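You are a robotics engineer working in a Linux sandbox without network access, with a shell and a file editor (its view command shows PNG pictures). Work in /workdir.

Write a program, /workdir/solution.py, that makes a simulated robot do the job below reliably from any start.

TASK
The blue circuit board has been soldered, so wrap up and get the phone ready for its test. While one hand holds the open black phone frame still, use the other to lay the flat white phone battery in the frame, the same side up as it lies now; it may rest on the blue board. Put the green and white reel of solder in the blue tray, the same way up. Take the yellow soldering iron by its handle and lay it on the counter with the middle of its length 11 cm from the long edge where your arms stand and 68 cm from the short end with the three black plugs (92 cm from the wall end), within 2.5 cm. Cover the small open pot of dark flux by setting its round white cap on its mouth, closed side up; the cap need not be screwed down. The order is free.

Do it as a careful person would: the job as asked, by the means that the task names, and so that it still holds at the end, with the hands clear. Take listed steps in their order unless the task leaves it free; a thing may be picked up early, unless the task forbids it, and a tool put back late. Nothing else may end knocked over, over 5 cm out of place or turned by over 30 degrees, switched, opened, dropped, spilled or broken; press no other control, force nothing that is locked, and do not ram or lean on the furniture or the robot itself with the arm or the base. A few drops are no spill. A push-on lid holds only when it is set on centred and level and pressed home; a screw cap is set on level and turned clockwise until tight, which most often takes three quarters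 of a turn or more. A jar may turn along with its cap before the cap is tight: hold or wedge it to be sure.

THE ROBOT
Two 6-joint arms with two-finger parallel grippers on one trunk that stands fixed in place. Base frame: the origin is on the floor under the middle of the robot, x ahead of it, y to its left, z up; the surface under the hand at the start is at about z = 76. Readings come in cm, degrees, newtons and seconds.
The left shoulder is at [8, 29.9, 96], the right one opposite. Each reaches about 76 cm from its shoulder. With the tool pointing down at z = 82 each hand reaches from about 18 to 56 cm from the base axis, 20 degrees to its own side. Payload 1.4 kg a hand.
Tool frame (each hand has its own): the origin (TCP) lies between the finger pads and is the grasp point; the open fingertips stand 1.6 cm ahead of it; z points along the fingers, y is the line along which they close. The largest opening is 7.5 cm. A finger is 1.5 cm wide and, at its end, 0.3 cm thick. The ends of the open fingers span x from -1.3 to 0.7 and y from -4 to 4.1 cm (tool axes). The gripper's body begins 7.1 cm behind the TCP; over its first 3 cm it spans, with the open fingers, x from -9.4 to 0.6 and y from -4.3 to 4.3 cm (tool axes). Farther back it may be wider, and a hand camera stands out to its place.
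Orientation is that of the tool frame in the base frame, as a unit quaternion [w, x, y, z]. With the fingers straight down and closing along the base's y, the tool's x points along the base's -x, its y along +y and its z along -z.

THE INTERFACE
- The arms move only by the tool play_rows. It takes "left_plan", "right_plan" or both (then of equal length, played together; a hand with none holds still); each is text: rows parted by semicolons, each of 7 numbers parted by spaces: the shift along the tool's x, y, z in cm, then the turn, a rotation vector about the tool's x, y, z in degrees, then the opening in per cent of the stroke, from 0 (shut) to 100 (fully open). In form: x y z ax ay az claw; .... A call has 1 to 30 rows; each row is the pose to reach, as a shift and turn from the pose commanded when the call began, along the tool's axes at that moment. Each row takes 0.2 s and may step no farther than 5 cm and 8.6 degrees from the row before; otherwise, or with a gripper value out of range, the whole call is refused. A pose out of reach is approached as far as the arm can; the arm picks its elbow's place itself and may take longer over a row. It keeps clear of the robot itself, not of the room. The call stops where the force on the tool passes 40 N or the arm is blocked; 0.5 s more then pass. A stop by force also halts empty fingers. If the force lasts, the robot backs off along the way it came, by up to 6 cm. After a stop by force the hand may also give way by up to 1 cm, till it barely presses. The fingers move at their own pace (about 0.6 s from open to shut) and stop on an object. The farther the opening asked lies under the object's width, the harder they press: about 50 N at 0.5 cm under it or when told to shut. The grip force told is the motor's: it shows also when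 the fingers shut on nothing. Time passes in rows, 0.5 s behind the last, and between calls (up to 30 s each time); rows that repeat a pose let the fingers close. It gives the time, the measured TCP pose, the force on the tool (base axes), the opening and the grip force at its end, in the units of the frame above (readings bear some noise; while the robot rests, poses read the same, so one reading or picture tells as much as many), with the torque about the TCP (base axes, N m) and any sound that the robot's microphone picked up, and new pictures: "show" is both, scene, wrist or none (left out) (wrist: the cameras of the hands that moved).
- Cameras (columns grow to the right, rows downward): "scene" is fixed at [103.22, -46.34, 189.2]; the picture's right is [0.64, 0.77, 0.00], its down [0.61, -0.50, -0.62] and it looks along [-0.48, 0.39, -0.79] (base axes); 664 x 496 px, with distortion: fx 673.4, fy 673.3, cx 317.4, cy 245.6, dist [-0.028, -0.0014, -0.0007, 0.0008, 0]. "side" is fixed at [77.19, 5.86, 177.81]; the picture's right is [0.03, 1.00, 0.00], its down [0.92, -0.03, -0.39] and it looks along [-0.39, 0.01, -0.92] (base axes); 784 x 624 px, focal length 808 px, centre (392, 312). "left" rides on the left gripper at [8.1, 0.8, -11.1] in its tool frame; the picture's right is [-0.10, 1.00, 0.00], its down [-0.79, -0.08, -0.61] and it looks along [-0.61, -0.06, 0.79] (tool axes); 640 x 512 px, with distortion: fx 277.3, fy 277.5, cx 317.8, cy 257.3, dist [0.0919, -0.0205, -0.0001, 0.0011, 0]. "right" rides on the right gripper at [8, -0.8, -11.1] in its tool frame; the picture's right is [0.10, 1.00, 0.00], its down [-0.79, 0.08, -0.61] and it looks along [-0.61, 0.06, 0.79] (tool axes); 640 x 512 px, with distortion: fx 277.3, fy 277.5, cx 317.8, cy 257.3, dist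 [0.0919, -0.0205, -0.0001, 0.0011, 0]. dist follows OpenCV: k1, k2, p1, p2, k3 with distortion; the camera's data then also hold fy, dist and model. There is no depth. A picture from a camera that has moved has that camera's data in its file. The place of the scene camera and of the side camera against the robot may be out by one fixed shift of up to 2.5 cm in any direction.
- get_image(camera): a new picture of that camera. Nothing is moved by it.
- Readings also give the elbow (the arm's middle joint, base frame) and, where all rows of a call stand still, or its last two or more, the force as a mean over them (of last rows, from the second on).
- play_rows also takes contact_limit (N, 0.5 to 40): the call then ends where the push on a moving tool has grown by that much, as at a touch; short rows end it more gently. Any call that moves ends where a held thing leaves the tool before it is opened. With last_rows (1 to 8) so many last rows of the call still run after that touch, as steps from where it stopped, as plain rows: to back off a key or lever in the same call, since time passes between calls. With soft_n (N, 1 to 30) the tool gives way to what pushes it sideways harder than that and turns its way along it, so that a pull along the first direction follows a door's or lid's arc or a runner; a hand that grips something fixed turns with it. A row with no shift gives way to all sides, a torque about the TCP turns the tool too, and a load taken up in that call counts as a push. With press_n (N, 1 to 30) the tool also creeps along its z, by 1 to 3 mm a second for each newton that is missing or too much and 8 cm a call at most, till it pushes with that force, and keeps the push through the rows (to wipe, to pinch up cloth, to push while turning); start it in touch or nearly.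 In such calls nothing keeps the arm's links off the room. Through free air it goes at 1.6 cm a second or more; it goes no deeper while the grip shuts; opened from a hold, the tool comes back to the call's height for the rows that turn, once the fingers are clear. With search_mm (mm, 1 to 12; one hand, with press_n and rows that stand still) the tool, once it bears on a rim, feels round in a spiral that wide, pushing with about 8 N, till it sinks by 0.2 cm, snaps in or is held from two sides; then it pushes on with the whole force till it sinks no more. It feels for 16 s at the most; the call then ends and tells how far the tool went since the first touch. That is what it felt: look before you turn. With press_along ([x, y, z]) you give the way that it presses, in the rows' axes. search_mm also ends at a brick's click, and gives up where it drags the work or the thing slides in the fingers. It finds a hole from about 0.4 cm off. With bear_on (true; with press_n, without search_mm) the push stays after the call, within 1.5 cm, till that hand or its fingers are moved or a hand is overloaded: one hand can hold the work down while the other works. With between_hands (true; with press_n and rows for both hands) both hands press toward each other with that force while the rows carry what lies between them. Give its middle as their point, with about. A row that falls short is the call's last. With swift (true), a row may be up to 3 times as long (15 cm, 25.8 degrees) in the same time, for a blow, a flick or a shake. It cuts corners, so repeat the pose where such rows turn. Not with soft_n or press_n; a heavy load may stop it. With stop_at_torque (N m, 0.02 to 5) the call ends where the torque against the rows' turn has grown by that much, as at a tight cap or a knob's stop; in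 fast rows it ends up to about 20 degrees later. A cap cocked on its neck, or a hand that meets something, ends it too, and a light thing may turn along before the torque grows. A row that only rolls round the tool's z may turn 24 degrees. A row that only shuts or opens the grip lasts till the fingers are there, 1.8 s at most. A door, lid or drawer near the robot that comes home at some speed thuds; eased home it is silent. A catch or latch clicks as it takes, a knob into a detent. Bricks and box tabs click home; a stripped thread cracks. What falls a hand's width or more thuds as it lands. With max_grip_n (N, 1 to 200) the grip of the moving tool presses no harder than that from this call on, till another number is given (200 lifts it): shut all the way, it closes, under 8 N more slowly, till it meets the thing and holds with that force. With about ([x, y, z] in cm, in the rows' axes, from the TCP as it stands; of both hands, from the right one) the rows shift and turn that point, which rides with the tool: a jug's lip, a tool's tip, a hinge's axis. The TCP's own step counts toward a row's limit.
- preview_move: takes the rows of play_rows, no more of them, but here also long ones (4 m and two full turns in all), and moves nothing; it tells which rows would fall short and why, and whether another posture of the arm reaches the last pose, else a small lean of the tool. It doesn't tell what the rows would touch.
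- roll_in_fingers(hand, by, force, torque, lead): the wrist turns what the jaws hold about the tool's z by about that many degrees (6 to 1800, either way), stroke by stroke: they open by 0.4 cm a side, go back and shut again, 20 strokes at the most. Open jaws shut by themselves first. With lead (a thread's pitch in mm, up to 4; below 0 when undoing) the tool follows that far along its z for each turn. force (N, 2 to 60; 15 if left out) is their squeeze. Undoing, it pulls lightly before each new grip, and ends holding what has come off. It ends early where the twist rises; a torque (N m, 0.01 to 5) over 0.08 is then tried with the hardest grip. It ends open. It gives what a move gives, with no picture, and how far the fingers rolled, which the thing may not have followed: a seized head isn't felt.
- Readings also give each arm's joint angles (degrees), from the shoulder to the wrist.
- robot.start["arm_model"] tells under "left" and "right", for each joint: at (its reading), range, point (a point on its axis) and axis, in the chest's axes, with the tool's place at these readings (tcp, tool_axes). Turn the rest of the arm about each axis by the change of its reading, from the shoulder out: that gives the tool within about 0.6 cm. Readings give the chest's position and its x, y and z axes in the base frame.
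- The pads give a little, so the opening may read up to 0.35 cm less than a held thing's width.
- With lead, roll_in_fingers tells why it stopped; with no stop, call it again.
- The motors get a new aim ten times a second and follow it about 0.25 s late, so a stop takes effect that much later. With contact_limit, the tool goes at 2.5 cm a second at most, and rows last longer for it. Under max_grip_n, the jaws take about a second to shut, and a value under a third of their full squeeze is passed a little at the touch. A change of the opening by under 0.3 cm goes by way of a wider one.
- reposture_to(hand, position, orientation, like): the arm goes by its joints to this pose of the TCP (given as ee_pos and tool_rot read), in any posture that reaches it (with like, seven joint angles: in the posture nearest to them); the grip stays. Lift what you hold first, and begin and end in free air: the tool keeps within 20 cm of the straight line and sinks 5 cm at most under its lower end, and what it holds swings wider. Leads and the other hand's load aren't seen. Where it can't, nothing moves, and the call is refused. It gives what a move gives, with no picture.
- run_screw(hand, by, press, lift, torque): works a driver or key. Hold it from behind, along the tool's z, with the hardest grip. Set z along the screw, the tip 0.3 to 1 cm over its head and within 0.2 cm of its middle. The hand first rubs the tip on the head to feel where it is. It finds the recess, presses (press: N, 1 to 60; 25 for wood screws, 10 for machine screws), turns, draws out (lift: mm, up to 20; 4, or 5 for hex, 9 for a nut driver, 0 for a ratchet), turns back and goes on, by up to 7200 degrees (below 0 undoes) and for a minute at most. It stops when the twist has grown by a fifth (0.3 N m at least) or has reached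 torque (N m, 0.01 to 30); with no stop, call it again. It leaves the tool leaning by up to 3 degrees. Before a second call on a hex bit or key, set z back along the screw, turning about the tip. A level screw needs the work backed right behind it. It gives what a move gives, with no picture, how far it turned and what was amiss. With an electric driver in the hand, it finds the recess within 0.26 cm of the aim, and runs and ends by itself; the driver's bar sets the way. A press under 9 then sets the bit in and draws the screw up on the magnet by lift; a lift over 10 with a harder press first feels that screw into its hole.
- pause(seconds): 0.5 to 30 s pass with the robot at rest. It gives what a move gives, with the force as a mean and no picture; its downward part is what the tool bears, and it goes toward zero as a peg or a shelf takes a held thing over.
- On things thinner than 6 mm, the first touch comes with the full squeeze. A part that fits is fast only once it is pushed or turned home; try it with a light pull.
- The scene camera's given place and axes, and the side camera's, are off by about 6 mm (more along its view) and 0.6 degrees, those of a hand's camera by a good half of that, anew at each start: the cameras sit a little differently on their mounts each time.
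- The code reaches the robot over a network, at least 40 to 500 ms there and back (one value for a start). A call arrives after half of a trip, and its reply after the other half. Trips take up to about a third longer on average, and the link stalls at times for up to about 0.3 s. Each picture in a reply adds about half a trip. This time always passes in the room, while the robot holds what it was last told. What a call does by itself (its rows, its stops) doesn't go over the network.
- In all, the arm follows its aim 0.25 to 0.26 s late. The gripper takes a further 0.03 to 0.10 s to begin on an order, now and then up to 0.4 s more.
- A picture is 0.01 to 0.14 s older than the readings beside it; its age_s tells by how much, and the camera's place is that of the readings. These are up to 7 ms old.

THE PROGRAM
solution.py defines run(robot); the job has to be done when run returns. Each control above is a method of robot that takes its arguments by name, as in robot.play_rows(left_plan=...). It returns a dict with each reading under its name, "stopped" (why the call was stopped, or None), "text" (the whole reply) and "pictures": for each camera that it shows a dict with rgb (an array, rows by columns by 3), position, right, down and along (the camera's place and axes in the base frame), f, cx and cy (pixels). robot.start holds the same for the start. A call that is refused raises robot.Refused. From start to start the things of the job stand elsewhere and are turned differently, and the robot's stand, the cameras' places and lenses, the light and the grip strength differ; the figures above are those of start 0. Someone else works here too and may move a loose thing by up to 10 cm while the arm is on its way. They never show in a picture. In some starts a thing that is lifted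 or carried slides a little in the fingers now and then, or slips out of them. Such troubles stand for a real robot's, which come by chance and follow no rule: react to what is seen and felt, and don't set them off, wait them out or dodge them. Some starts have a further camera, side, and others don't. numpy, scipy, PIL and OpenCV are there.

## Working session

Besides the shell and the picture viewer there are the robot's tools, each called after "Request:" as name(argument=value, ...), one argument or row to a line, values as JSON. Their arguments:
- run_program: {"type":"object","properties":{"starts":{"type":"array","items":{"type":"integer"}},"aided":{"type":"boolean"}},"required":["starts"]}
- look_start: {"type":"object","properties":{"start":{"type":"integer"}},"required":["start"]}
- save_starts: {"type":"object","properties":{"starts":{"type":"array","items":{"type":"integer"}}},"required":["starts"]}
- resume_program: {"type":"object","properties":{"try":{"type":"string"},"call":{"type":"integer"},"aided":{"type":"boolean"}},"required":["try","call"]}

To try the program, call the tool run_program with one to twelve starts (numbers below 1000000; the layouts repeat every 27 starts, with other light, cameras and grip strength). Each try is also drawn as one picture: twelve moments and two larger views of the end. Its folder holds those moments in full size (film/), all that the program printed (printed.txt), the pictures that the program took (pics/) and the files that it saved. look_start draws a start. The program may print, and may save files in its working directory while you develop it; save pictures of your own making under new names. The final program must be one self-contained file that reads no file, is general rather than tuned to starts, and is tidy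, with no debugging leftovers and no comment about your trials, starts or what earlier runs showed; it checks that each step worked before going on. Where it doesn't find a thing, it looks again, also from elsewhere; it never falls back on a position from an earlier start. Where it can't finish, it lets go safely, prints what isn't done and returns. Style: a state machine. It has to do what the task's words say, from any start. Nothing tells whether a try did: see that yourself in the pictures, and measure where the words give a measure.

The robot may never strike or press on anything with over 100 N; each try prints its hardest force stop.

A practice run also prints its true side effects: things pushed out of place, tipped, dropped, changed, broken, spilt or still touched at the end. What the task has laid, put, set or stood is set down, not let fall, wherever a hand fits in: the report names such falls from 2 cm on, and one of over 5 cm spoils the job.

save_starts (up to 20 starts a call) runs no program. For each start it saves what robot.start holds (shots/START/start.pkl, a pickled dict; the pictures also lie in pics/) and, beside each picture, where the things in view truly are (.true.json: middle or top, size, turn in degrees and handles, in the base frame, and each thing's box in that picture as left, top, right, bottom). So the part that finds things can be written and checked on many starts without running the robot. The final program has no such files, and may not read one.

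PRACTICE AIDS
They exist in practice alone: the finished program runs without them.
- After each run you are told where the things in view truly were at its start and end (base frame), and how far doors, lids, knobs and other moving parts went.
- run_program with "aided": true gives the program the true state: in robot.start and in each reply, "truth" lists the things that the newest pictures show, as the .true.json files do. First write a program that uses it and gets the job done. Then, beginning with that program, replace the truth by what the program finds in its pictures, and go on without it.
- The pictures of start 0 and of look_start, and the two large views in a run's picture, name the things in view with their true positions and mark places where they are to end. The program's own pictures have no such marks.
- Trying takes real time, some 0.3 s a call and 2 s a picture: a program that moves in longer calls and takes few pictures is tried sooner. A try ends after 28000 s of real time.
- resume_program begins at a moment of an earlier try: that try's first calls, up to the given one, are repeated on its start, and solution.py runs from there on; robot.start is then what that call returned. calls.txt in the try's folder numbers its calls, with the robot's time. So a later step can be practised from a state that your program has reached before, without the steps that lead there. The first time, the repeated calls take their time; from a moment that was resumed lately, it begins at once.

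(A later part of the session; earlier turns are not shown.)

View /workdir/view/a.png

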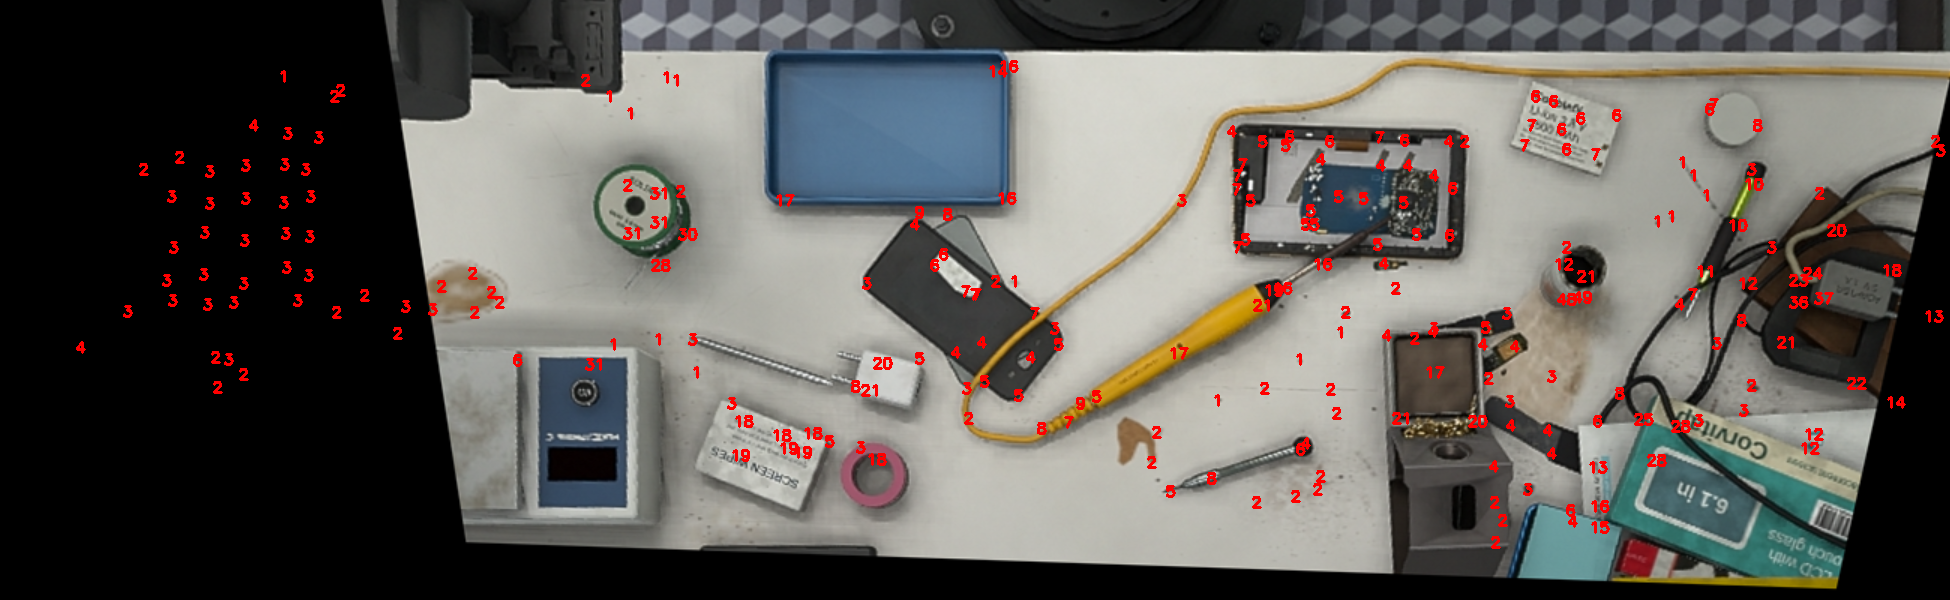

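```bash
cd /workdir; ls; ls dev runs view | head -120; wc -l dev/*.py; cat dev/explib.py dev/kin.py
```

```text
dev
pics
runs
shots
solution.py
start0
view
dev:
a1.py
a2.py
a3.py
a4.py
a5.py
a6.py
e1.py
e2.npy
e2.py
e3.py
explib.py
kin.py
lay.py
mont.py
reach.py
sfm.py
truecam.py
vis0.py

runs:
003_start0
004_start0
005_start0
005_start22
005_start3

view:
a.png
b.png
c.png
f_0_left.png
f_0_right.png
f_0_scene.png
f_0_side.png
f_101_left.png
f_105_left.png
f_109_left.png
f_10_left.png
f_113_left.png
f_117_left.png
f_11_left.png
f_11_scene.png
f_121_left.png
f_125_left.png
f_129_left.png
f_12_left.png
f_133_left.png
f_137_left.png
f_13_left.png
f_141_left.png
f_145_left.png
f_14_right.png
f_15_right.png
f_16_right.png
f_17_left.png
f_17_right.png
f_18_right.png
f_1_left.png
f_20_right.png
f_20_scene.png
f_22_side.png
f_25_left.png
f_2_left.png
f_33_left.png
f_3_left.png
f_41_left.png
f_49_left.png
f_4_left.png
f_57_left.png
f_5_left.png
f_65_left.png
f_6_left.png
f_73_left.png
f_7_left.png
f_81_left.png
f_89_left.png
f_8_left.png
f_97_left.png
f_9_left.png
   16 dev/a1.py
   20 dev/a2.py
   18 dev/a3.py
   21 dev/a4.py
   20 dev/a5.py
   21 dev/a6.py
   32 dev/e1.py
   25 dev/e2.py
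   32 dev/e3.py
   32 dev/explib.py
   28 dev/kin.py
   12 dev/lay.py
   12 dev/mont.py
   24 dev/reach.py
  114 dev/sfm.py
   40 dev/truecam.py
   97 dev/vis0.py
  564 total
import pickle, numpy as np
from scipy.spatial.transform import Rotation as Rot
np.set_printoptions(precision=2,suppress=True,linewidth=200)
def quat(q): return Rot.from_quat([q[1],q[2],q[3],q[0]]).as_matrix()
def toolR(yaw=0,lean=0,roll=0):
    return Rot.from_euler('ZYX',[yaw,-lean,roll],degrees=True).as_matrix()@np.diag([-1.,1,-1])
class X:
    def __init__(s,robot):
        s.r=robot; s.last=robot.start; s.log=[('start',{},robot.start)]; s.grip={'left':100,'right':100}
        s.truth={}
        s.upd(robot.start)
    def upd(s,o):
        for t in o.get('truth') or []:
            if 'centre' in t: s.truth[t['name']]=t
    def call(s,name,**k):
        o=getattr(s.r,name)(**k); s.log.append((name,k,o))
        if 'left_ee_pos' in o: s.last=o
        s.upd(o)
        return o
    def pose(s,h): return np.array(s.last[h+'_ee_pos'],float),quat(s.last[h+'_tool_rot'])
    def rows(s,h,p,R,step=4.5,hold=0):
        p0,R0=s.pose(h); d=R0.T@(np.array(p,float)-p0); w=Rot.from_matrix(R0.T@R).as_rotvec(degrees=True)
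        n=int(max(1,np.ceil(np.linalg.norm(d)/step),np.ceil(np.linalg.norm(w)/8)))
        return '; '.join(' '.join(f'{v:.3f}' for v in [*(d*min(i,n)/n),*(w*min(i,n)/n),s.grip[h]]) for i in range(1,n+1+hold))
    def go(s,h,p,R=None,step=4.5,hold=0,grip=None,**k):
        if R is None: R=s.pose(h)[1]
        if grip is not None: s.grip[h]=grip
        o=s.call('play_rows',**{h+'_plan':s.rows(h,p,R,step,hold)},**k)
        p1,R1=s.pose(h)
        print(h,'t',o['time'],'want',np.array(p,float),'err',p1-p,'rot',Rot.from_matrix(R1@R.T).as_rotvec(degrees=True),'F',o[h+'_wrist_force'],'gap',o[h+'_finger_gap'],o[h+'_grasp_force'],'stop',o['stopped'])
        return o
    def save(s): pickle.dump(s.log,open('log.pkl','wb'))
import numpy as np
from scipy.spatial.transform import Rotation as Rot
def quat(q): return Rot.from_quat([q[1],q[2],q[3],q[0]]).as_matrix()
def rv(w): return Rot.from_rotvec(w).as_matrix()
def lg(R): return Rot.from_matrix(R).as_rotvec()
class Kin:
    def __init__(s,m,chest=(0,0,96)):
        s.ix=[i for i,a in enumerate(m['axis']) if np.linalg.norm(a)>.5]
        s.q0=np.radians(np.array(m['at'])[s.ix]); s.ax=np.array(m['axis'])[s.ix]; s.ax/=np.linalg.norm(s.ax,axis=1)[:,None]
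        s.pt=np.array(m['point'])[s.ix]+chest; s.lim=np.radians(np.array(m['range'])[s.ix])
        s.p0=np.array(m['tcp'])+chest; U,_,V=np.linalg.svd(np.array(m['tool_axes']).T); s.R0=U@V
    def fk(s,q,jac=False):
        R=np.eye(3);t=np.zeros(3);A=[];P=[]
        for a,p,d in zip(s.ax,s.pt,q-s.q0):
            A.append(R@a);P.append(R@p+t)
            r=rv(a*d); t=t+R@(p-r@p); R=R@r
        p=R@s.p0+t
        if not jac: return p,R@s.R0
        A=np.array(A);P=np.array(P)
        return p,R@s.R0,np.vstack([np.cross(A,p-P).T,A.T])
    def ik(s,p,R,q,lim=False):
        q=q.copy()
        for i in range(60):
            p1,R1,J=s.fk(q,True); e=np.r_[p-p1,20*lg(R@R1.T)]; J=J*np.array([1,1,1,20,20,20])[:,None]
            if np.linalg.norm(e)<1e-4: break
            d=np.linalg.solve(J.T@J+0.3*np.eye(6),J.T@e); q+=d*min(1,0.3/np.abs(d).max())
            if lim: q=np.clip(q,s.lim[:,0],s.lim[:,1])
        return q,np.linalg.norm(e)
```

```bash
cd /workdir; cat dev/vis0.py dev/sfm.py dev/e3.py dev/mont.py
```

```text
import numpy as np,cv2
from scipy.optimize import least_squares
from scipy.ndimage import map_coordinates
from kin import *
class Cam:
    def __init__(s,j):
        R=np.array([j['right'],j['down'],j['along']],float).T
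        U,_,V=np.linalg.svd(R); s.R=U@V; s.p=np.array(j['position'],float)
        s.R0,s.p0=s.R.copy(),s.p.copy()
        s.K=np.array([[j['f'],0,j['cx']],[0,j.get('fy',j['f']),j['cy']],[0,0,1.]]); s.d=np.array(j.get('dist',[0]*5),float)
        s.rgb=j['rgb']; s.g=s.rgb.astype(np.float32).mean(2)
    def proj(s,P,R=None,p=None):
        R=s.R if R is None else R; p=s.p if p is None else p;d=s.d;K=s.K
        Q=(P-p)@R; z=np.maximum(Q[...,2],1e-3)
        x=Q[...,0]/z;y=Q[...,1]/z;r=x*x+y*y; bad=(r>2.6)|(Q[...,2]<1); r=np.minimum(r,2.6)
        g=1+d[0]*r+d[1]*r*r+d[4]*r**3
        xd=x*g+2*d[2]*x*y+d[3]*(r+2*x*x); yd=y*g+d[2]*(r+2*y*y)+2*d[3]*x*y
        u=np.stack([K[0,0]*xd+K[0,2],K[1,1]*yd+K[1,2]],-1); u[bad]=-1000
        return u
    def ray(s,u):
        n=cv2.undistortPointsIter(np.array(u,float).reshape(-1,1,2),s.K,s.d,None,None,(3,50,1e-9)).reshape(-1,2)
        return np.c_[n,np.ones(len(n))]@s.R.T
    def hit(s,u,z):
        r=s.ray(u); return s.p+r*((z-s.p[2])/r[:,2])[:,None]
    def ortho(s,x0,x1,y0,y1,z,res=0.1):
        X,Y=np.meshgrid(np.arange(x0,x1,res),np.arange(y0,y1,res),indexing='ij')
        u=s.proj(np.stack([X,Y,X*0+z],-1)).astype(np.float32)
        return cv2.remap(s.rgb,u[...,0],u[...,1],cv2.INTER_CUBIC)
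def rrect(L,W,r,step=0.3):
    P=[];N=[]
    for n,a,b in(((1,0),L/2,W/2),((0,1),W/2,L/2),((-1,0),L/2,W/2),((0,-1),W/2,L/2)):
        n=np.array(n,float);t=np.array([-n[1],n[0]])
        for k in np.linspace(-(b-r),b-r,int(2*(b-r)/step)+1): P.append(n*a+t*k);N.append(n)
    return np.array(P),np.array(N)
def circ(r,n=48):
    a=np.linspace(0,2*np.pi,n,endpoint=False);N=np.c_[np.cos(a),np.sin(a)];return N*r,N
def place(PN,c,yaw):
    a=np.radians(yaw);R=np.array([[np.cos(a),-np.sin(a)],[np.sin(a),np.cos(a)]])
    return PN[0]@R.T+c[:2],PN[1]@R.T
def sil(cam,P,N,z0,z1):
    front=((cam.p[:2]-P)*N).sum(1)>0
    return np.c_[P,np.where(front,z0,z1)],np.c_[N,N[:,0]*0]
def measure(cam,P,N,pol,rng,img=None):
    img=cam.g if img is None else img
    T=np.cross([0,0,1.],N)
    u=cam.proj(P);t=cam.proj(P+0.05*T)-u;o=cam.proj(P+0.05*N)-u
    t/=np.linalg.norm(t,axis=1)[:,None]+1e-9;n=np.c_[t[:,1],-t[:,0]];n*=np.sign((n*o).sum(1))[:,None]
    k=np.arange(-rng-1.5,rng+1.6,0.5)
    S=u[:,None,None]+n[:,None,None]*k[None,:,None,None]+t[:,None,None]*np.array([-1.5,0,1.5])[None,None,:,None]
    ok=(S.min((1,2,3))>1)&(S[...,0].max((1,2))<img.shape[1]-2)&(S[...,1].max((1,2))<img.shape[0]-2)
    v=map_coordinates(img,[S[...,1],S[...,0]],order=1).mean(2)
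    g=(v[:,3:]-v[:,:-3])*pol; kk=(k[3:]+k[:-3])/2
    i=np.clip(g.argmax(1),1,g.shape[1]-2);r=np.arange(len(P))
    a,b,c=g[r,i-1],g[r,i],g[r,i+1]
    off=kk[i]+0.5*np.clip(0.5*(a-c)/np.minimum(a-2*b+c,-1e-6),-1,1)
    return u+n*off[:,None],n,b*ok,off
GRIP=np.array([[243,218],[255,240],[256,390],[318,390],[318,350],[400,350],[383,225],[390,205],[420,240],[520,310],[565,370],[500,511],[160,511],[100,365],[190,280]])
def gmask(hand):
    m=np.zeros((512,640),np.uint8);G=GRIP.copy()
    if hand=='right': G[:,0]=636-G[:,0]
    cv2.fillPoly(m,[G],1);return cv2.dilate(m,np.ones((17,17),np.uint8))>0
def model(cam,T):
    out=[]
    f=T['phone frame'];out.append((*sil(cam,*place(rrect(15.6,8.6,1.2),f['centre'],f['yaw']),76.05,76.65),1,'g'))
    ex=f['centre'][0]-9.5
    y=np.arange(-65,85,0.7)
    if cam.p[0]<ex-1: out.append((np.c_[y*0+ex,y,y*0+76],np.tile([-1.,0,0],(len(y),1)),-1,'g'))
    elif cam.p[0]>ex+0.3: out.append((np.c_[y*0+ex,y,y*0+76],np.tile([-1.,0,0],(len(y),1)),-1,'g'))
    t=T['blue parts tray'];P,N=place(rrect(16,10,1.2),t['centre'],t['yaw']);P,N=sil(cam,P,N,76.0,77.6);k=P[:,2]>77;out.append((P[k],N[k],1,'b'))
    for name,PN,z in(('white flux pot cap',circ(1.72,24),76.95),('white phone battery',rrect(6.3,4.5,.3),76.55)):
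        t=T[name];P,N=place(PN,t['centre'],t['yaw']);k=((cam.p[:2]-P)*N).sum(1)>2
        if t['tilt']==0: out.append((np.c_[P,P[:,0]*0+z][k],np.c_[N,N[:,0]*0][k],-1,'g'))
    t=T['solder reel'];P,N=place(circ(2.25,24),t['centre'],0)
    return out
def fitcam(cam,T,hand=None,rngs=(30,15,8,4,2,2),draw=None):
    m=gmask(hand) if hand else np.zeros(cam.g.shape,bool)
    ch={'g':cam.g,'b':cam.rgb[...,0].astype(np.float32)}
    for rng in rngs:
        obs=[]
        for P,N,pol,c in model(cam,T):
            if not len(P): continue
            u,n,w,off=measure(cam,P,N,pol,rng,ch[c]);k=w>8
            k[k]&=~m[u[k,1].astype(int),u[k,0].astype(int)]
            obs.append((P[k],u[k],n[k]))
        P,u,n=[np.vstack(a) for a in zip(*obs)]
        def res(x,pr=1):
            e=((cam.proj(P,rv(x[:3])@cam.R0,cam.p0+x[3:])-u)*n).sum(1)
            return np.r_[e,x[:3]*3*pr,x[3:]*0.15*pr]
        r=least_squares(res,np.r_[lg(cam.R@cam.R0.T),cam.p-cam.p0],loss='cauchy',f_scale=max(0.4,rng/5))
        cam.R=rv(r.x[:3])@cam.R0;cam.p=cam.p0+r.x[3:]
    e=r.fun[:-6]
    if draw:
        im=cv2.resize(cam.rgb[...,::-1],None,fx=2,fy=2,interpolation=cv2.INTER_CUBIC)
        for a,b in zip(cam.proj(P),e): cv2.circle(im,tuple(np.round((a*2+.5)*8).astype(int)),12,(0,0,255) if abs(b)>1 else (0,255,0),-1,shift=3)
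        cv2.imwrite(draw,im)
    C=np.linalg.inv(r.jac.T@r.jac)
    return np.median(np.abs(e)),(np.abs(e)<1).sum(),len(e),np.sqrt(np.diag(C))*0.5
import sys,pickle,time; sys.path.insert(0,'dev')
from vis0 import *
np.set_printoptions(precision=2,suppress=True,linewidth=220)
X0,X1,Y0,Y1,RES=30,85,-78,62,0.1
GX,GY=np.meshgrid(np.arange(X0,X1,RES),np.arange(Y0,Y1,RES),indexing='ij');G=np.stack([GX,GY,GX*0+76.2],-1).astype(np.float32)
def top(cam):
    u=cam.proj(G).astype(np.float32)
    ok=np.ones(cam.g.shape,np.uint8)
    if cam.hand: ok[gmask(cam.hand)]=0
    im=cv2.remap(cam.g,u[...,0],u[...,1],cv2.INTER_LINEAR)
    m=cv2.remap(ok,u[...,0],u[...,1],cv2.INTER_NEAREST)>0
    d=G-cam.p; dist=np.linalg.norm(d,axis=-1); cos=-d[...,2]/dist
    m&=(cos>0.4)&((dist<45)|(cam.hand is None))&(GX>cam.edge+0.5)
    im=cv2.GaussianBlur(np.log(im+15),(0,0),0.9)
    mf=m.astype(np.float32)
    hp=(im-cv2.GaussianBlur(im*mf,(0,0),6)/(cv2.GaussianBlur(mf,(0,0),6)+1e-3))*mf
    sd=np.sqrt(cv2.GaussianBlur(hp*hp,(0,0),6))
    cam.top=np.clip(128+50*hp/(sd+0.04),0,255).astype(np.uint8); cam.m=cv2.erode(m.astype(np.uint8),np.ones((15,15),np.uint8))
def back(cam,pt):
    P=np.c_[X0+pt[:,1]*RES,Y0+pt[:,0]*RES,np.full(len(pt),76.2)]
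    d=(P-cam.p)@cam.R; return d/np.linalg.norm(d,axis=1)[:,None]
sift=cv2.SIFT_create()
def feats(cam):
    c=cv2.goodFeaturesToTrack(cam.top,500,0.03,6,mask=cam.m,blockSize=7)
    if c is None: cam.pt=np.zeros((0,2),np.float32);return
    cam.pt=c[:,0]; cam.des=sift.compute(cam.top,[cv2.KeyPoint(float(x),float(y),4.5,0) for x,y in cam.pt])[1]
def coarse(a,b):
    if len(a.pt)<10 or len(b.pt)<10: return None
    D=np.sqrt(np.maximum((a.des**2).sum(1)[:,None]+(b.des**2).sum(1)-2*a.des@b.des.T,0))
    D[np.linalg.norm(a.pt[:,None]-b.pt,axis=2)>70]=1e4
    j=D.argmin(1);i=np.arange(len(j));k=(D.argmin(0)[j]==i)&(D[i,j]<300)
    if k.sum()<12: return None
    M,inl=cv2.estimateAffine2D(a.pt[k],b.pt[j[k]],ransacReprojThreshold=4)
    if M is None or inl.sum()<12: return None
    inl=inl[:,0]>0
    return back(a,a.pt[k][inl]),back(b,b.pt[j[k]][inl])
def fine(a,b):
    p=a.pt[b.m[a.pt[:,1].astype(int),a.pt[:,0].astype(int)]>0] if len(a.pt) else a.pt
    if len(p)<8: return None
    lk=dict(winSize=(13,13),maxLevel=1)
    q,s,e=cv2.calcOpticalFlowPyrLK(a.top,b.top,p,None,**lk); r,s2,_=cv2.calcOpticalFlowPyrLK(b.top,a.top,q,None,**lk)
    k=(s[:,0]>0)&(s2[:,0]>0)&(np.linalg.norm(r-p,axis=1)<0.3)&(e[:,0]<14)
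    if k.sum()<8: return None
    return back(a,p[k]),back(b,q[k])
def resid(Ra,pa,Rb,pb,a,b):
    a=a@Ra.T;b=b@Rb.T; sa=a[:,:2]/-a[:,2:];sb=b[:,:2]/-b[:,2:]
    d=pa[:2]+sa*(pa[2]-76)-pb[:2]-sb*(pb[2]-76); e=sa-sb; n=np.linalg.norm(e,axis=1)+1e-6; e=e/n[:,None]
    return np.c_[d[:,0]*e[:,1]-d[:,1]*e[:,0],(d*e).sum(1)],n
def pert(c,k,h=1e-4):
    x=np.zeros(6);x[k]=h
    return rv(x[:3])@c.R,c.p+x[3:]
def ba(C,M,sig,T=None,iters=8,psd=0.6):
    for it in range(iters):
        N=len(C)*6;H=np.zeros((N,N));g=np.zeros(N);allr=[]
        for (i,j),(a,b) in M.items():
            A,B=C[i],C[j];r,n=resid(A.R,A.p,B.R,B.p,a,b)
            J=np.stack([(resid(*pert(A,k),B.R,B.p,a,b)[0]-r)/1e-4 for k in range(6)]+[(resid(A.R,A.p,*pert(B,k),a,b)[0]-r)/1e-4 for k in range(6)],-1)
            w0=1/(1+(r[:,0]/sig)**2)**2; w1=w0/(1+(r[:,1]/sig)**2)**2*np.where(r[:,1]>0,0.3,1)*(0.2 if T else 1)
            w=np.c_[w0,w1].ravel()/sig**2*0.1;J=J.reshape(-1,12);ix=np.r_[i*6:i*6+6,j*6:j*6+6]
            H[np.ix_(ix,ix)]+=J.T@(J*w[:,None]);g[ix]+=J.T@(w*r.ravel());allr.append(np.c_[r,r[:,1]/n,n])
        for i,c in enumerate(C):
            ix=slice(i*6,i*6+6)
            def pr(R,p):
                dR=R@c.R0.T
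                return np.r_[lg(dR)/(0.1 if c.hand else 0.02),(p+dR@(c.tcp-c.p0)-c.tcp)/(psd if c.hand else 2)]
            obs=[]
            if T:
                m=gmask(c.hand) if c.hand else np.zeros(c.g.shape,bool)
                for P,Nn,pol,ch in model(c,T):
                    if not len(P):continue
                    u,n,w,off=measure(c,P,Nn,pol,5 if it<iters/2 else 2,c.g if ch=='g' else c.rgb[...,0].astype(np.float32));k=w>8
                    k[k]&=~m[u[k,1].astype(int),u[k,0].astype(int)];obs.append((P[k],u[k],n[k]))
                P,u,n=[np.vstack(a) for a in zip(*obs)]
                f=lambda R,p:((c.proj(P,R,p)-u)*n).sum(1)
                r=f(c.R,c.p);J=np.stack([(f(*pert(c,k))-r)/1e-4 for k in range(6)],-1);w=0.5/(1+r**2)
                H[ix,ix]+=J.T@(J*w[:,None]);g[ix]+=J.T@(w*r);c.edge_med=np.median(abs(r)) if len(r) else 0
            r=pr(c.R,c.p);J=np.stack([(pr(*pert(c,k))-r)/1e-4 for k in range(6)],-1);H[ix,ix]+=J.T@J;g[ix]+=J.T@r
        x=-np.linalg.solve(H,g).reshape(-1,6)
        for c,d in zip(C,x): c.R=rv(d[:3])@c.R;c.p=c.p+d[3:]
    r=np.vstack(allr);print('ba',len(M),len(r),'med',np.median(abs(r[:,:2]),0)*10,'mm; h hist',np.histogram(r[r[:,3]>0.3,2],np.arange(-0.5,1.05,0.1))[0])
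    sd=np.sqrt(np.diag(np.linalg.inv(H))).reshape(-1,6)
    for c,s in zip(C,sd): c.sd=s
def load(run):
    L=pickle.load(open(run+'/log.pkl','rb'));T={t['name']:t for t in L[0][2]['truth'] if 'centre' in t};C=[]
    for i,(name,k,o) in enumerate(L):
        for c,j in o['pictures'].items():
            if c in('side','scene') and i>0: continue
            cam=Cam(j);cam.hand=c if c in('left','right') else None;cam.name=c;cam.i=i;cam.edge=T['phone frame']['centre'][0]-9.5
            cam.tcp=np.array(o[c+'_ee_pos']) if cam.hand else cam.p0
            if cam.hand:
                cam.q=np.radians(o[c+'_joint angles'])[[0,1,3,4,5,6]];cam.F=np.r_[o[c+'_wrist_force'],o[c+'_wrist_torque']];cam.Rt=quat(o[c+'_tool_rot'])
                if o[c+'_finger_gap']<7: continue
            C.append(cam)
    return L,T,C
if __name__=='__main__':
    run=sys.argv[1];L,T,C=load(run)
    for stage,(f,sigs) in enumerate(((coarse,(3,1,0.4)),(coarse,(0.4,0.2)),(fine,(0.15,0.06)),(fine,(0.05,)))):
        t=time.time()
        for c in C: top(c);feats(c)
        M={}
        for i in range(len(C)):
            for j in range(i):
                if (C[i].m[::8,::8]&C[j].m[::8,::8]).sum()<150: continue
                m=f(C[i],C[j])
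                if m: M[i,j]=m
        print('match',time.time()-t)
        for s in sigs: ba(C,M,s,iters=4)
    ba(C,M,0.05,T,iters=8,psd=1.5)
    out=[]
    for c in C:
        dR=c.R@c.R0.T;dt=c.p+dR@(c.tcp-c.p0)-c.tcp
        print(c.i,c.name,np.degrees(c.q).round() if c.hand else '','rot',np.degrees(lg(dR)),'tcp',dt,'sd',np.degrees(c.sd[:3]).max().round(2),'edge %.2f'%c.edge_med)
        out.append({k:v for k,v in c.__dict__.items() if k in('R','p','R0','p0','q','F','Rt','hand','i','name','tcp','sd')})
    pickle.dump(out,open(run+'/sfm.pkl','wb'))
def both(x,L,R,show='wrist'):
    rows={}
    n=1
    D={}
    for h,t in(('left',L),('right',R)):
        if t is None: continue
        p0,R0=x.pose(h); d=R0.T@(np.array(t[0],float)-p0); w=Rot.from_matrix(R0.T@toolR(*t[1])).as_rotvec(degrees=True)
        D[h]=(d,w); n=int(max(n,np.ceil(np.linalg.norm(d)/4.5),np.ceil(np.linalg.norm(w)/8)))
    k={h+'_plan':'; '.join(' '.join(f'{v:.3f}' for v in [*(d*min(i,n)/n),*(w*min(i,n)/n),x.grip[h]]) for i in range(1,n+2)) for h,(d,w) in D.items()}
    o=x.call('play_rows',show=show,**k)
    print([(x.pose(h)[0]-t[0]) for h,t in(('left',L),('right',R)) if t is not None],o['stopped'])
def run(robot):
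    x=X(robot)
    try:
        fr=np.array(x.truth['phone frame']['centre'])*[1,1,0]; e=fr[0]-9.5; y=fr[1]
        Ls=[([42,y+14,95],(0,0)),([46,y+8,92],(0,0)),([46,y+20,92],(0,0)),([50,y+14,90],(0,10)),([54,y+14,90],(0,25)),([e+10,y+14,86],(0,25)),([e+6,y+14,83],(0,25)),([e+5,y+22,82],(0,25)),
            ([e+16,y+16,86],(0,30)),([e+8,y+14,88],(40,15)),([e+8,y+12,88],(85,15)),([e+8,y+12,86],(0,0)),([e+8,y+10,88],(-45,15)),([e+8,y+6,88],(-85,20)),([e+8,y+2,84],(-85,25)),
            ([e+14,y-3,88],(-59,35)),([e+9,y-6,88],(-20,20)),([e+9,y-12,86],(0,30)),([e+6,y+0,88],(0,10)),([42,y+14,95],(0,0))]
        Rs=[([42,-25,95],(0,0)),([46,-20,92],(0,0)),([46,-32,92],(0,0)),([42,-45,94],(-15,0)),([42,-52,92],(-25,10)),([50,-40,90],(0,15)),([54,-36,88],(0,25)),([e+8,-36,84],(0,25)),
            ([e+8,-26,84],(0,25)),([e+6,-16,84],(0,25)),([e+6,-16,88],(0,0)),([e+6,-20,88],(-45,15)),([e+6,-20,88],(45,15)),([e+6,-20,88],(85,15)),([e+6,-25,90],(30,15)),
            ([44,-30,92],(0,0)),([40,-40,96],(0,0)),([46,-40,90],(0,10)),([e+4,-22,88],(20,10)),([42,-25,95],(0,0))]
        for L,R in zip(Ls,Rs): both(x,L,R)
        both(x,None,([e+5,y-16,86],(40,25)))
        both(x,None,([e+7,y-9,83],(50,35)))
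        both(x,None,([42,-14,98],(80,25)))
        if abs(e-40)<1 and y>18:
            for g,yaw in((100,0),(0,0),(0,90),(60,90),(100,90)):
                x.grip['left']=g
                both(x,([40,8,84],(yaw,0)),([42,-10,97],(90,30)))
            x.call('get_image',camera='side'); x.call('get_image',camera='scene')
    finally:
        x.save()
import sys,cv2,numpy as np
def mont(files,cols,out,scale=1.0,labels=None):
    ims=[cv2.imread(f) if isinstance(f,str) else f for f in files]
    ims=[cv2.resize(i,None,fx=scale,fy=scale,interpolation=cv2.INTER_AREA if scale<1 else cv2.INTER_CUBIC) for i in ims]
    h=max(i.shape[0] for i in ims); w=max(i.shape[1] for i in ims)
    rows=(len(ims)+cols-1)//cols
    M=np.zeros((rows*h,cols*w,3),np.uint8)
    for k,i in enumerate(ims):
        i=i.copy()
        if labels: cv2.putText(i,str(labels[k]),(4,16),0,0.55,(0,0,255),2)
        M[k//cols*h:k//cols*h+i.shape[0],k%cols*w:k%cols*w+i.shape[1]]=i
    cv2.imwrite(out,M)
```

View /workdir/start0/pics/000_side.png

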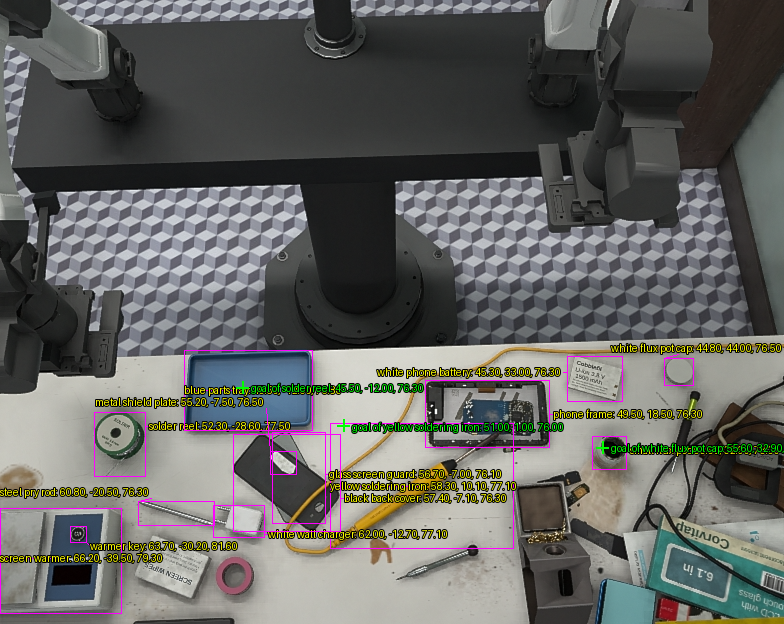

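View /workdir/start0/pics/000_scene.png

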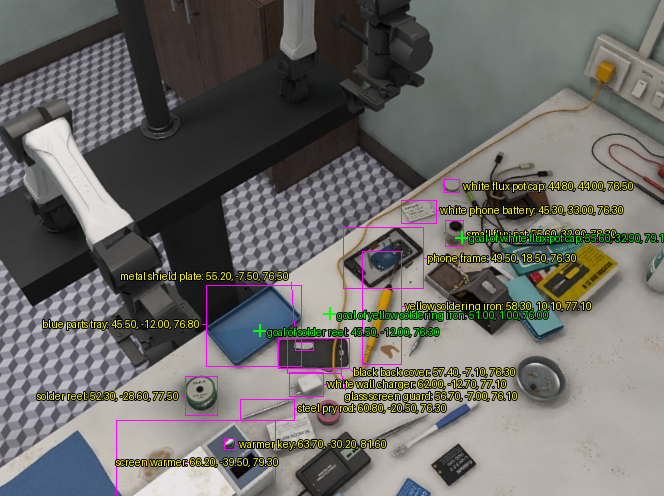

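```bash
cd /workdir; ls runs/005_start0 runs/005_start0/pics | head -80; cat dev/a5.py dev/a6.py dev/reach.py dev/lay.py; python3 - <<'E'
import json
print(open('shots/0/pics/000_side.true.json').read()[:3500])
E
```

```text
runs/005_start0:
calls.txt
film
film.png
log.pkl
pics
printed.txt
sfm.pkl
solution.py

runs/005_start0/pics:
000_left.json
000_left.png
000_right.json
000_right.png
000_scene.json
000_scene.png
000_side.json
000_side.png
001_left.json
001_left.png
001_right.json
001_right.png
002_left.json
002_left.png
002_right.json
002_right.png
003_left.json
003_left.png
003_right.json
003_right.png
004_left.json
004_left.png
004_right.json
004_right.png
006_left.json
006_left.png
006_right.json
006_right.png
007_left.json
007_left.png
007_right.json
007_right.png
008_left.json
008_left.png
008_right.json
008_right.png
009_left.json
009_left.png
009_right.json
009_right.png
011_left.json
011_left.png
011_right.json
011_right.png
012_left.json
012_left.png
012_right.json
012_right.png
013_left.json
013_left.png
013_right.json
013_right.png
015_left.json
015_left.png
015_right.json
015_right.png
016_left.json
016_left.png
016_right.json
016_right.png
018_left.json
018_left.png
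018_right.json
018_right.png
019_left.json
019_left.png
019_right.json
019_right.png
020_left.json
import sys,pickle; sys.path.insert(0,'dev')
from kin import *
np.set_printoptions(precision=2,suppress=True,linewidth=220)
for run in ('runs/005_start0','runs/005_start3','runs/005_start22'):
    C=pickle.load(open(run+'/sfm.pkl','rb'));st=pickle.load(open(run+'/log.pkl','rb'))[0][2]
    for h in('left','right'):
        K=Kin(st['arm_model'][h]);A=[];b=[];W=[]
        for c in C:
            if c['hand']!=h or np.degrees(c['sd'][:3]).max()>0.3: continue
            p,R,J=K.fk(c['q'],True);dR=c['R']@c['R0'].T;dt=c['p']+dR@(c['tcp']-c['p0'])-c['tcp']
            Z=np.zeros((3,3));lever=c['p0']-c['tcp'];J=J*np.pi/180
            Jr=J.copy();Jr[:3]=0
            mt=np.vstack([R,Z]); mr=np.vstack([np.cross(R.T,-lever).T,R])*np.pi/180
            base=np.vstack([np.eye(3),Z])
            A.append(np.hstack([J,Jr,mt,mr,base]));b.append(np.r_[dt,lg(dR)])
        A=np.array(A);b=np.array(b);w=np.r_[[15]*3,[57.3/0.15]*3];o=1e-3
        for nm,sd in(('j+base',[3]*6+[o]*6+[.3]*6+[2]*3),('jr',[o]*6+[3]*6+[.3]*6+[o]*3),('j+jr',[.5]*6+[3]*6+[.3]*6+[o]*3),('j+jr+base',[2]*6+[2]*6+[.3]*6+[1]*3)):
            AA=(A*w[:,None]).reshape(-1,21);x=np.linalg.solve(AA.T@AA+np.diag(1/np.array(sd)**2),AA.T@(b*w).ravel())
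            r=b-A@x
            print(run[-7:],h,nm.ljust(10),'mm',r[:,:3].std(0)*10,'deg',np.degrees(r[:,3:].std(0)),'j',x[:6],'jr',x[6:12],'mt',x[12:15],x[15:18],'b',x[18:])
import sys; sys.path.insert(0,'dev')
from sfm import *
run=sys.argv[1];L,T,C=load(run)
for c,d in zip(C,pickle.load(open(run+'/sfm.pkl','rb'))): c.R,c.p=d['R'],d['p'];top(c);feats(c)
side=[c for c in C if c.name=='side'][0]
im=cv2.resize(side.ortho(X0,X1,Y0,Y1,76.2)[...,::-1],None,fx=1.5,fy=1.5)
pts=[]
for i in range(len(C)):
    for j in range(i):
        if not(C[i].hand and C[j].hand) or (C[i].m[::8,::8]&C[j].m[::8,::8]).sum()<150: continue
        m=fine(C[i],C[j])
        if not m: continue
        r,n=resid(C[i].R,C[i].p,C[j].R,C[j].p,*m);h=r[:,1]/n;k=(n>0.25)&(abs(r[:,0])<0.04)
        a=m[0]@C[i].R.T;P=C[i].p+a*((76+h-C[i].p[2])/a[:,2])[:,None];pts.append(P[k])
P=np.vstack(pts);key=np.round(P[:,:2]/2.5).astype(int)
for k in np.unique(key,axis=0):
    s=(key==k).all(1)
    if s.sum()>=3:
        c=np.median(P[s],0);cv2.putText(im,'%d'%round((c[2]-76)*10),(int((c[1]-Y0)*15)-5,int((c[0]-X0)*15)+5),0,0.5,(0,0,255),2)
cv2.imwrite('view/a.png',im[100:700,100:2050])
cv2.imwrite('view/b.png',np.vstack([C[k].top[50:400,300:1400] for k in(3,4,5)]))
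import sys,pickle; sys.path.insert(0,'dev')
from kin import *
from explib import toolR
st=pickle.load(open('shots/0/start.pkl','rb'))
K={h:Kin(st['arm_model'][h]) for h in('left','right')}
def show(name,h,p,yaws,leans=(0,10,15,20,25,30,35,40,45)):
    for yaw in yaws:
        o=[]
        for lean in leans:
            q,e=K[h].ik(np.array(p,float),toolR(yaw,lean),np.radians([0,45,70,50,90,0]),True)
            o.append('%d:'%lean+('--' if e>0.01 else '%d/%d/%d/%d'%tuple(np.degrees(q)[[2,3,4,5]])))
        print(name,h,p,yaw,' '.join(o))
show('pot','left',[63.6,28.8,82],[0,30,60,90])
show('pot','left',[63.6,28.8,86],[0])
show('pot','left',[59,31,82],[0])
show('iron','left',[64,4,77.6],[-59,-30,0])
show('iron','left',[64,4,84],[-59])
show('iron','right',[64,4,77.6],[-59,121,90])
show('goal','left',[57.5,-3.5,77.6],[0,8])
show('goal','right',[57.5,-3.5,77.6],[0,8])
show('reel','right',[60,-42.7,78],[-13,30])
show('bat','left',[52,28,77.6],[0,45,90,-45,-90])
show('frame','left',[54.5,15,78.6],[0,45,90,-45,-90])
show('hold','right',[54.5,6.5,78.3],[0,45,90])
import json,glob,pickle,os
names=['phone frame','white phone battery','solder reel','blue parts tray','yellow soldering iron','white flux pot cap','small flux pot']
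for s in range(40):
    T={}
    extra={}
    for f in sorted(glob.glob(f'shots/{s}/pics/*.true.json')):
        for t in json.load(open(f))['things']:
            if 'centre' in t: T[t['name']]=t
            else: extra.setdefault(t['name'],set()).add((tuple(t['top']),tuple(t['size']),t['yaw']))
    d=pickle.load(open(f'shots/{s}/start.pkl','rb'))
    print(s,'side' if 'side' in d['pictures'] else '----',d['left_ee_pos'],d['right_ee_pos'],d['pictures']['scene']['position'],d['pictures']['scene']['rgb'].shape,d['pictures']['scene']['f'], extra.get('repair counter'))
    print('    ',' | '.join(f"{n.split()[-1]} {T[n]['centre'][0]:.1f},{T[n]['centre'][1]:.1f},{T[n]['centre'][2]:.1f} y{T[n]['yaw']:.0f}" if n in T else n+' NONE' for n in names))
{"time_s": 0.0, "things": [{"name": "phone frame", "centre": [49.5, 18.5, 76.3], "size": [15.6, 8.6, 0.7], "yaw": -92.0, "tilt": 0, "foot_top_z": [76.0, 76.7], "box": [425, 380, 549, 447]}, {"name": "white phone battery", "centre": [45.3, 33.0, 76.3], "size": [6.3, 4.5, 0.6], "yaw": 71.0, "tilt": 0, "foot_top_z": [76.0, 76.5], "box": [567, 356, 622, 401]}, {"name": "solder reel", "centre": [52.3, -28.6, 77.5], "size": [5.4, 7.7, 3.0], "yaw": 61.0, "tilt": 0, "foot_top_z": [76.0, 79.0], "box": [94, 412, 145, 476]}, {"name": "blue parts tray", "top": [45.5, -12.0, 76.3], "size": [15.0, 9.0], "yaw": -90.0}, {"name": "yellow soldering iron", "centre": [58.3, 10.1, 77.1], "size": [26.9, 2.2, 2.2], "yaw": 121.0, "tilt": 2, "foot_top_z": [75.6, 78.6], "box": [330, 423, 513, 548]}, {"name": "repair counter", "top": [54.0, 23.0, 76.0], "size": [54.0, 24.0], "yaw": -90.0}, {"name": "white flux pot cap", "centre": [44.8, 44.0, 76.5], "size": [3.5, 3.4, 1.0], "yaw": -90.0, "tilt": 0, "foot_top_z": [76.0, 76.9], "box": [664, 358, 693, 385]}, {"name":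 "small flux pot", "centre": [55.6, 32.9, 78.3], "size": [3.1, 3.1, 4.7], "yaw": -78.0, "tilt": 0, "foot_top_z": [76.0, 80.7], "box": [592, 436, 626, 469]}, {"name": "blue parts tray", "centre": [45.5, -12.0, 76.8], "size": [16.0, 10.0, 1.6], "yaw": -90.0, "tilt": 0, "foot_top_z": [76.0, 77.6], "box": [184, 350, 312, 430]}, {"name": "warmer key", "centre": [63.7, -30.2, 81.6], "handles": [[63.7, -30.2, 81.8]], "moves": "slides", "axis": [0.0, 0.0, -1.0], "now": -0.0, "shut_open": [0.0, 0.2], "box": [70, 526, 86, 542]}, {"name": "steel pry rod", "centre": [60.8, -20.5, 76.3], "size": [10.0, 0.7, 0.6], "yaw": -108.0, "tilt": 0, "foot_top_z": [76.0, 76.6], "box": [138, 501, 214, 525]}, {"name": "metal shield plate", "centre": [55.2, -7.5, 76.5], "size": [3.7, 1.5, 0.2], "yaw": -128.0, "tilt": 0, "foot_top_z": [76.4, 76.6], "box": [270, 451, 296, 474]}, {"name": "screen warmer", "centre": [66.2, -39.5, 79.3], "size": [25.0, 11.0, 6.6], "yaw": -90.0, "tilt": 0, "foot_top_z": [76.0, 82.6], "box": [0, 508, 121, 613]}, {"name": "white wall charger", "centre": [62.0, -12.7, 77.1], "size": [5.7, 3.0, 2.2], "yaw": -105.0, "tilt": 0, "foot_top_z": [76.0, 78.2], "box": [213, 505, 264, 537]}, {"name": "glass screen guard", "centre": [56.7, -7.0, 76.1], "size": [10.4, 5.8, 0.2], "yaw": -151.0, "tilt": 0, "foot_top_z": [76.0, 76.2], "box": [272, 432, 325, 523]}, {"name": "black back cover", "centre": [57.4, -7.1, 76.3], "size": [13.0, 5.8, 0.2], "yaw": -128.0, "tilt": 0, "foot_top_z": [76.2, 76.4], "box": [233, 434, 340, 531]}]}
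```

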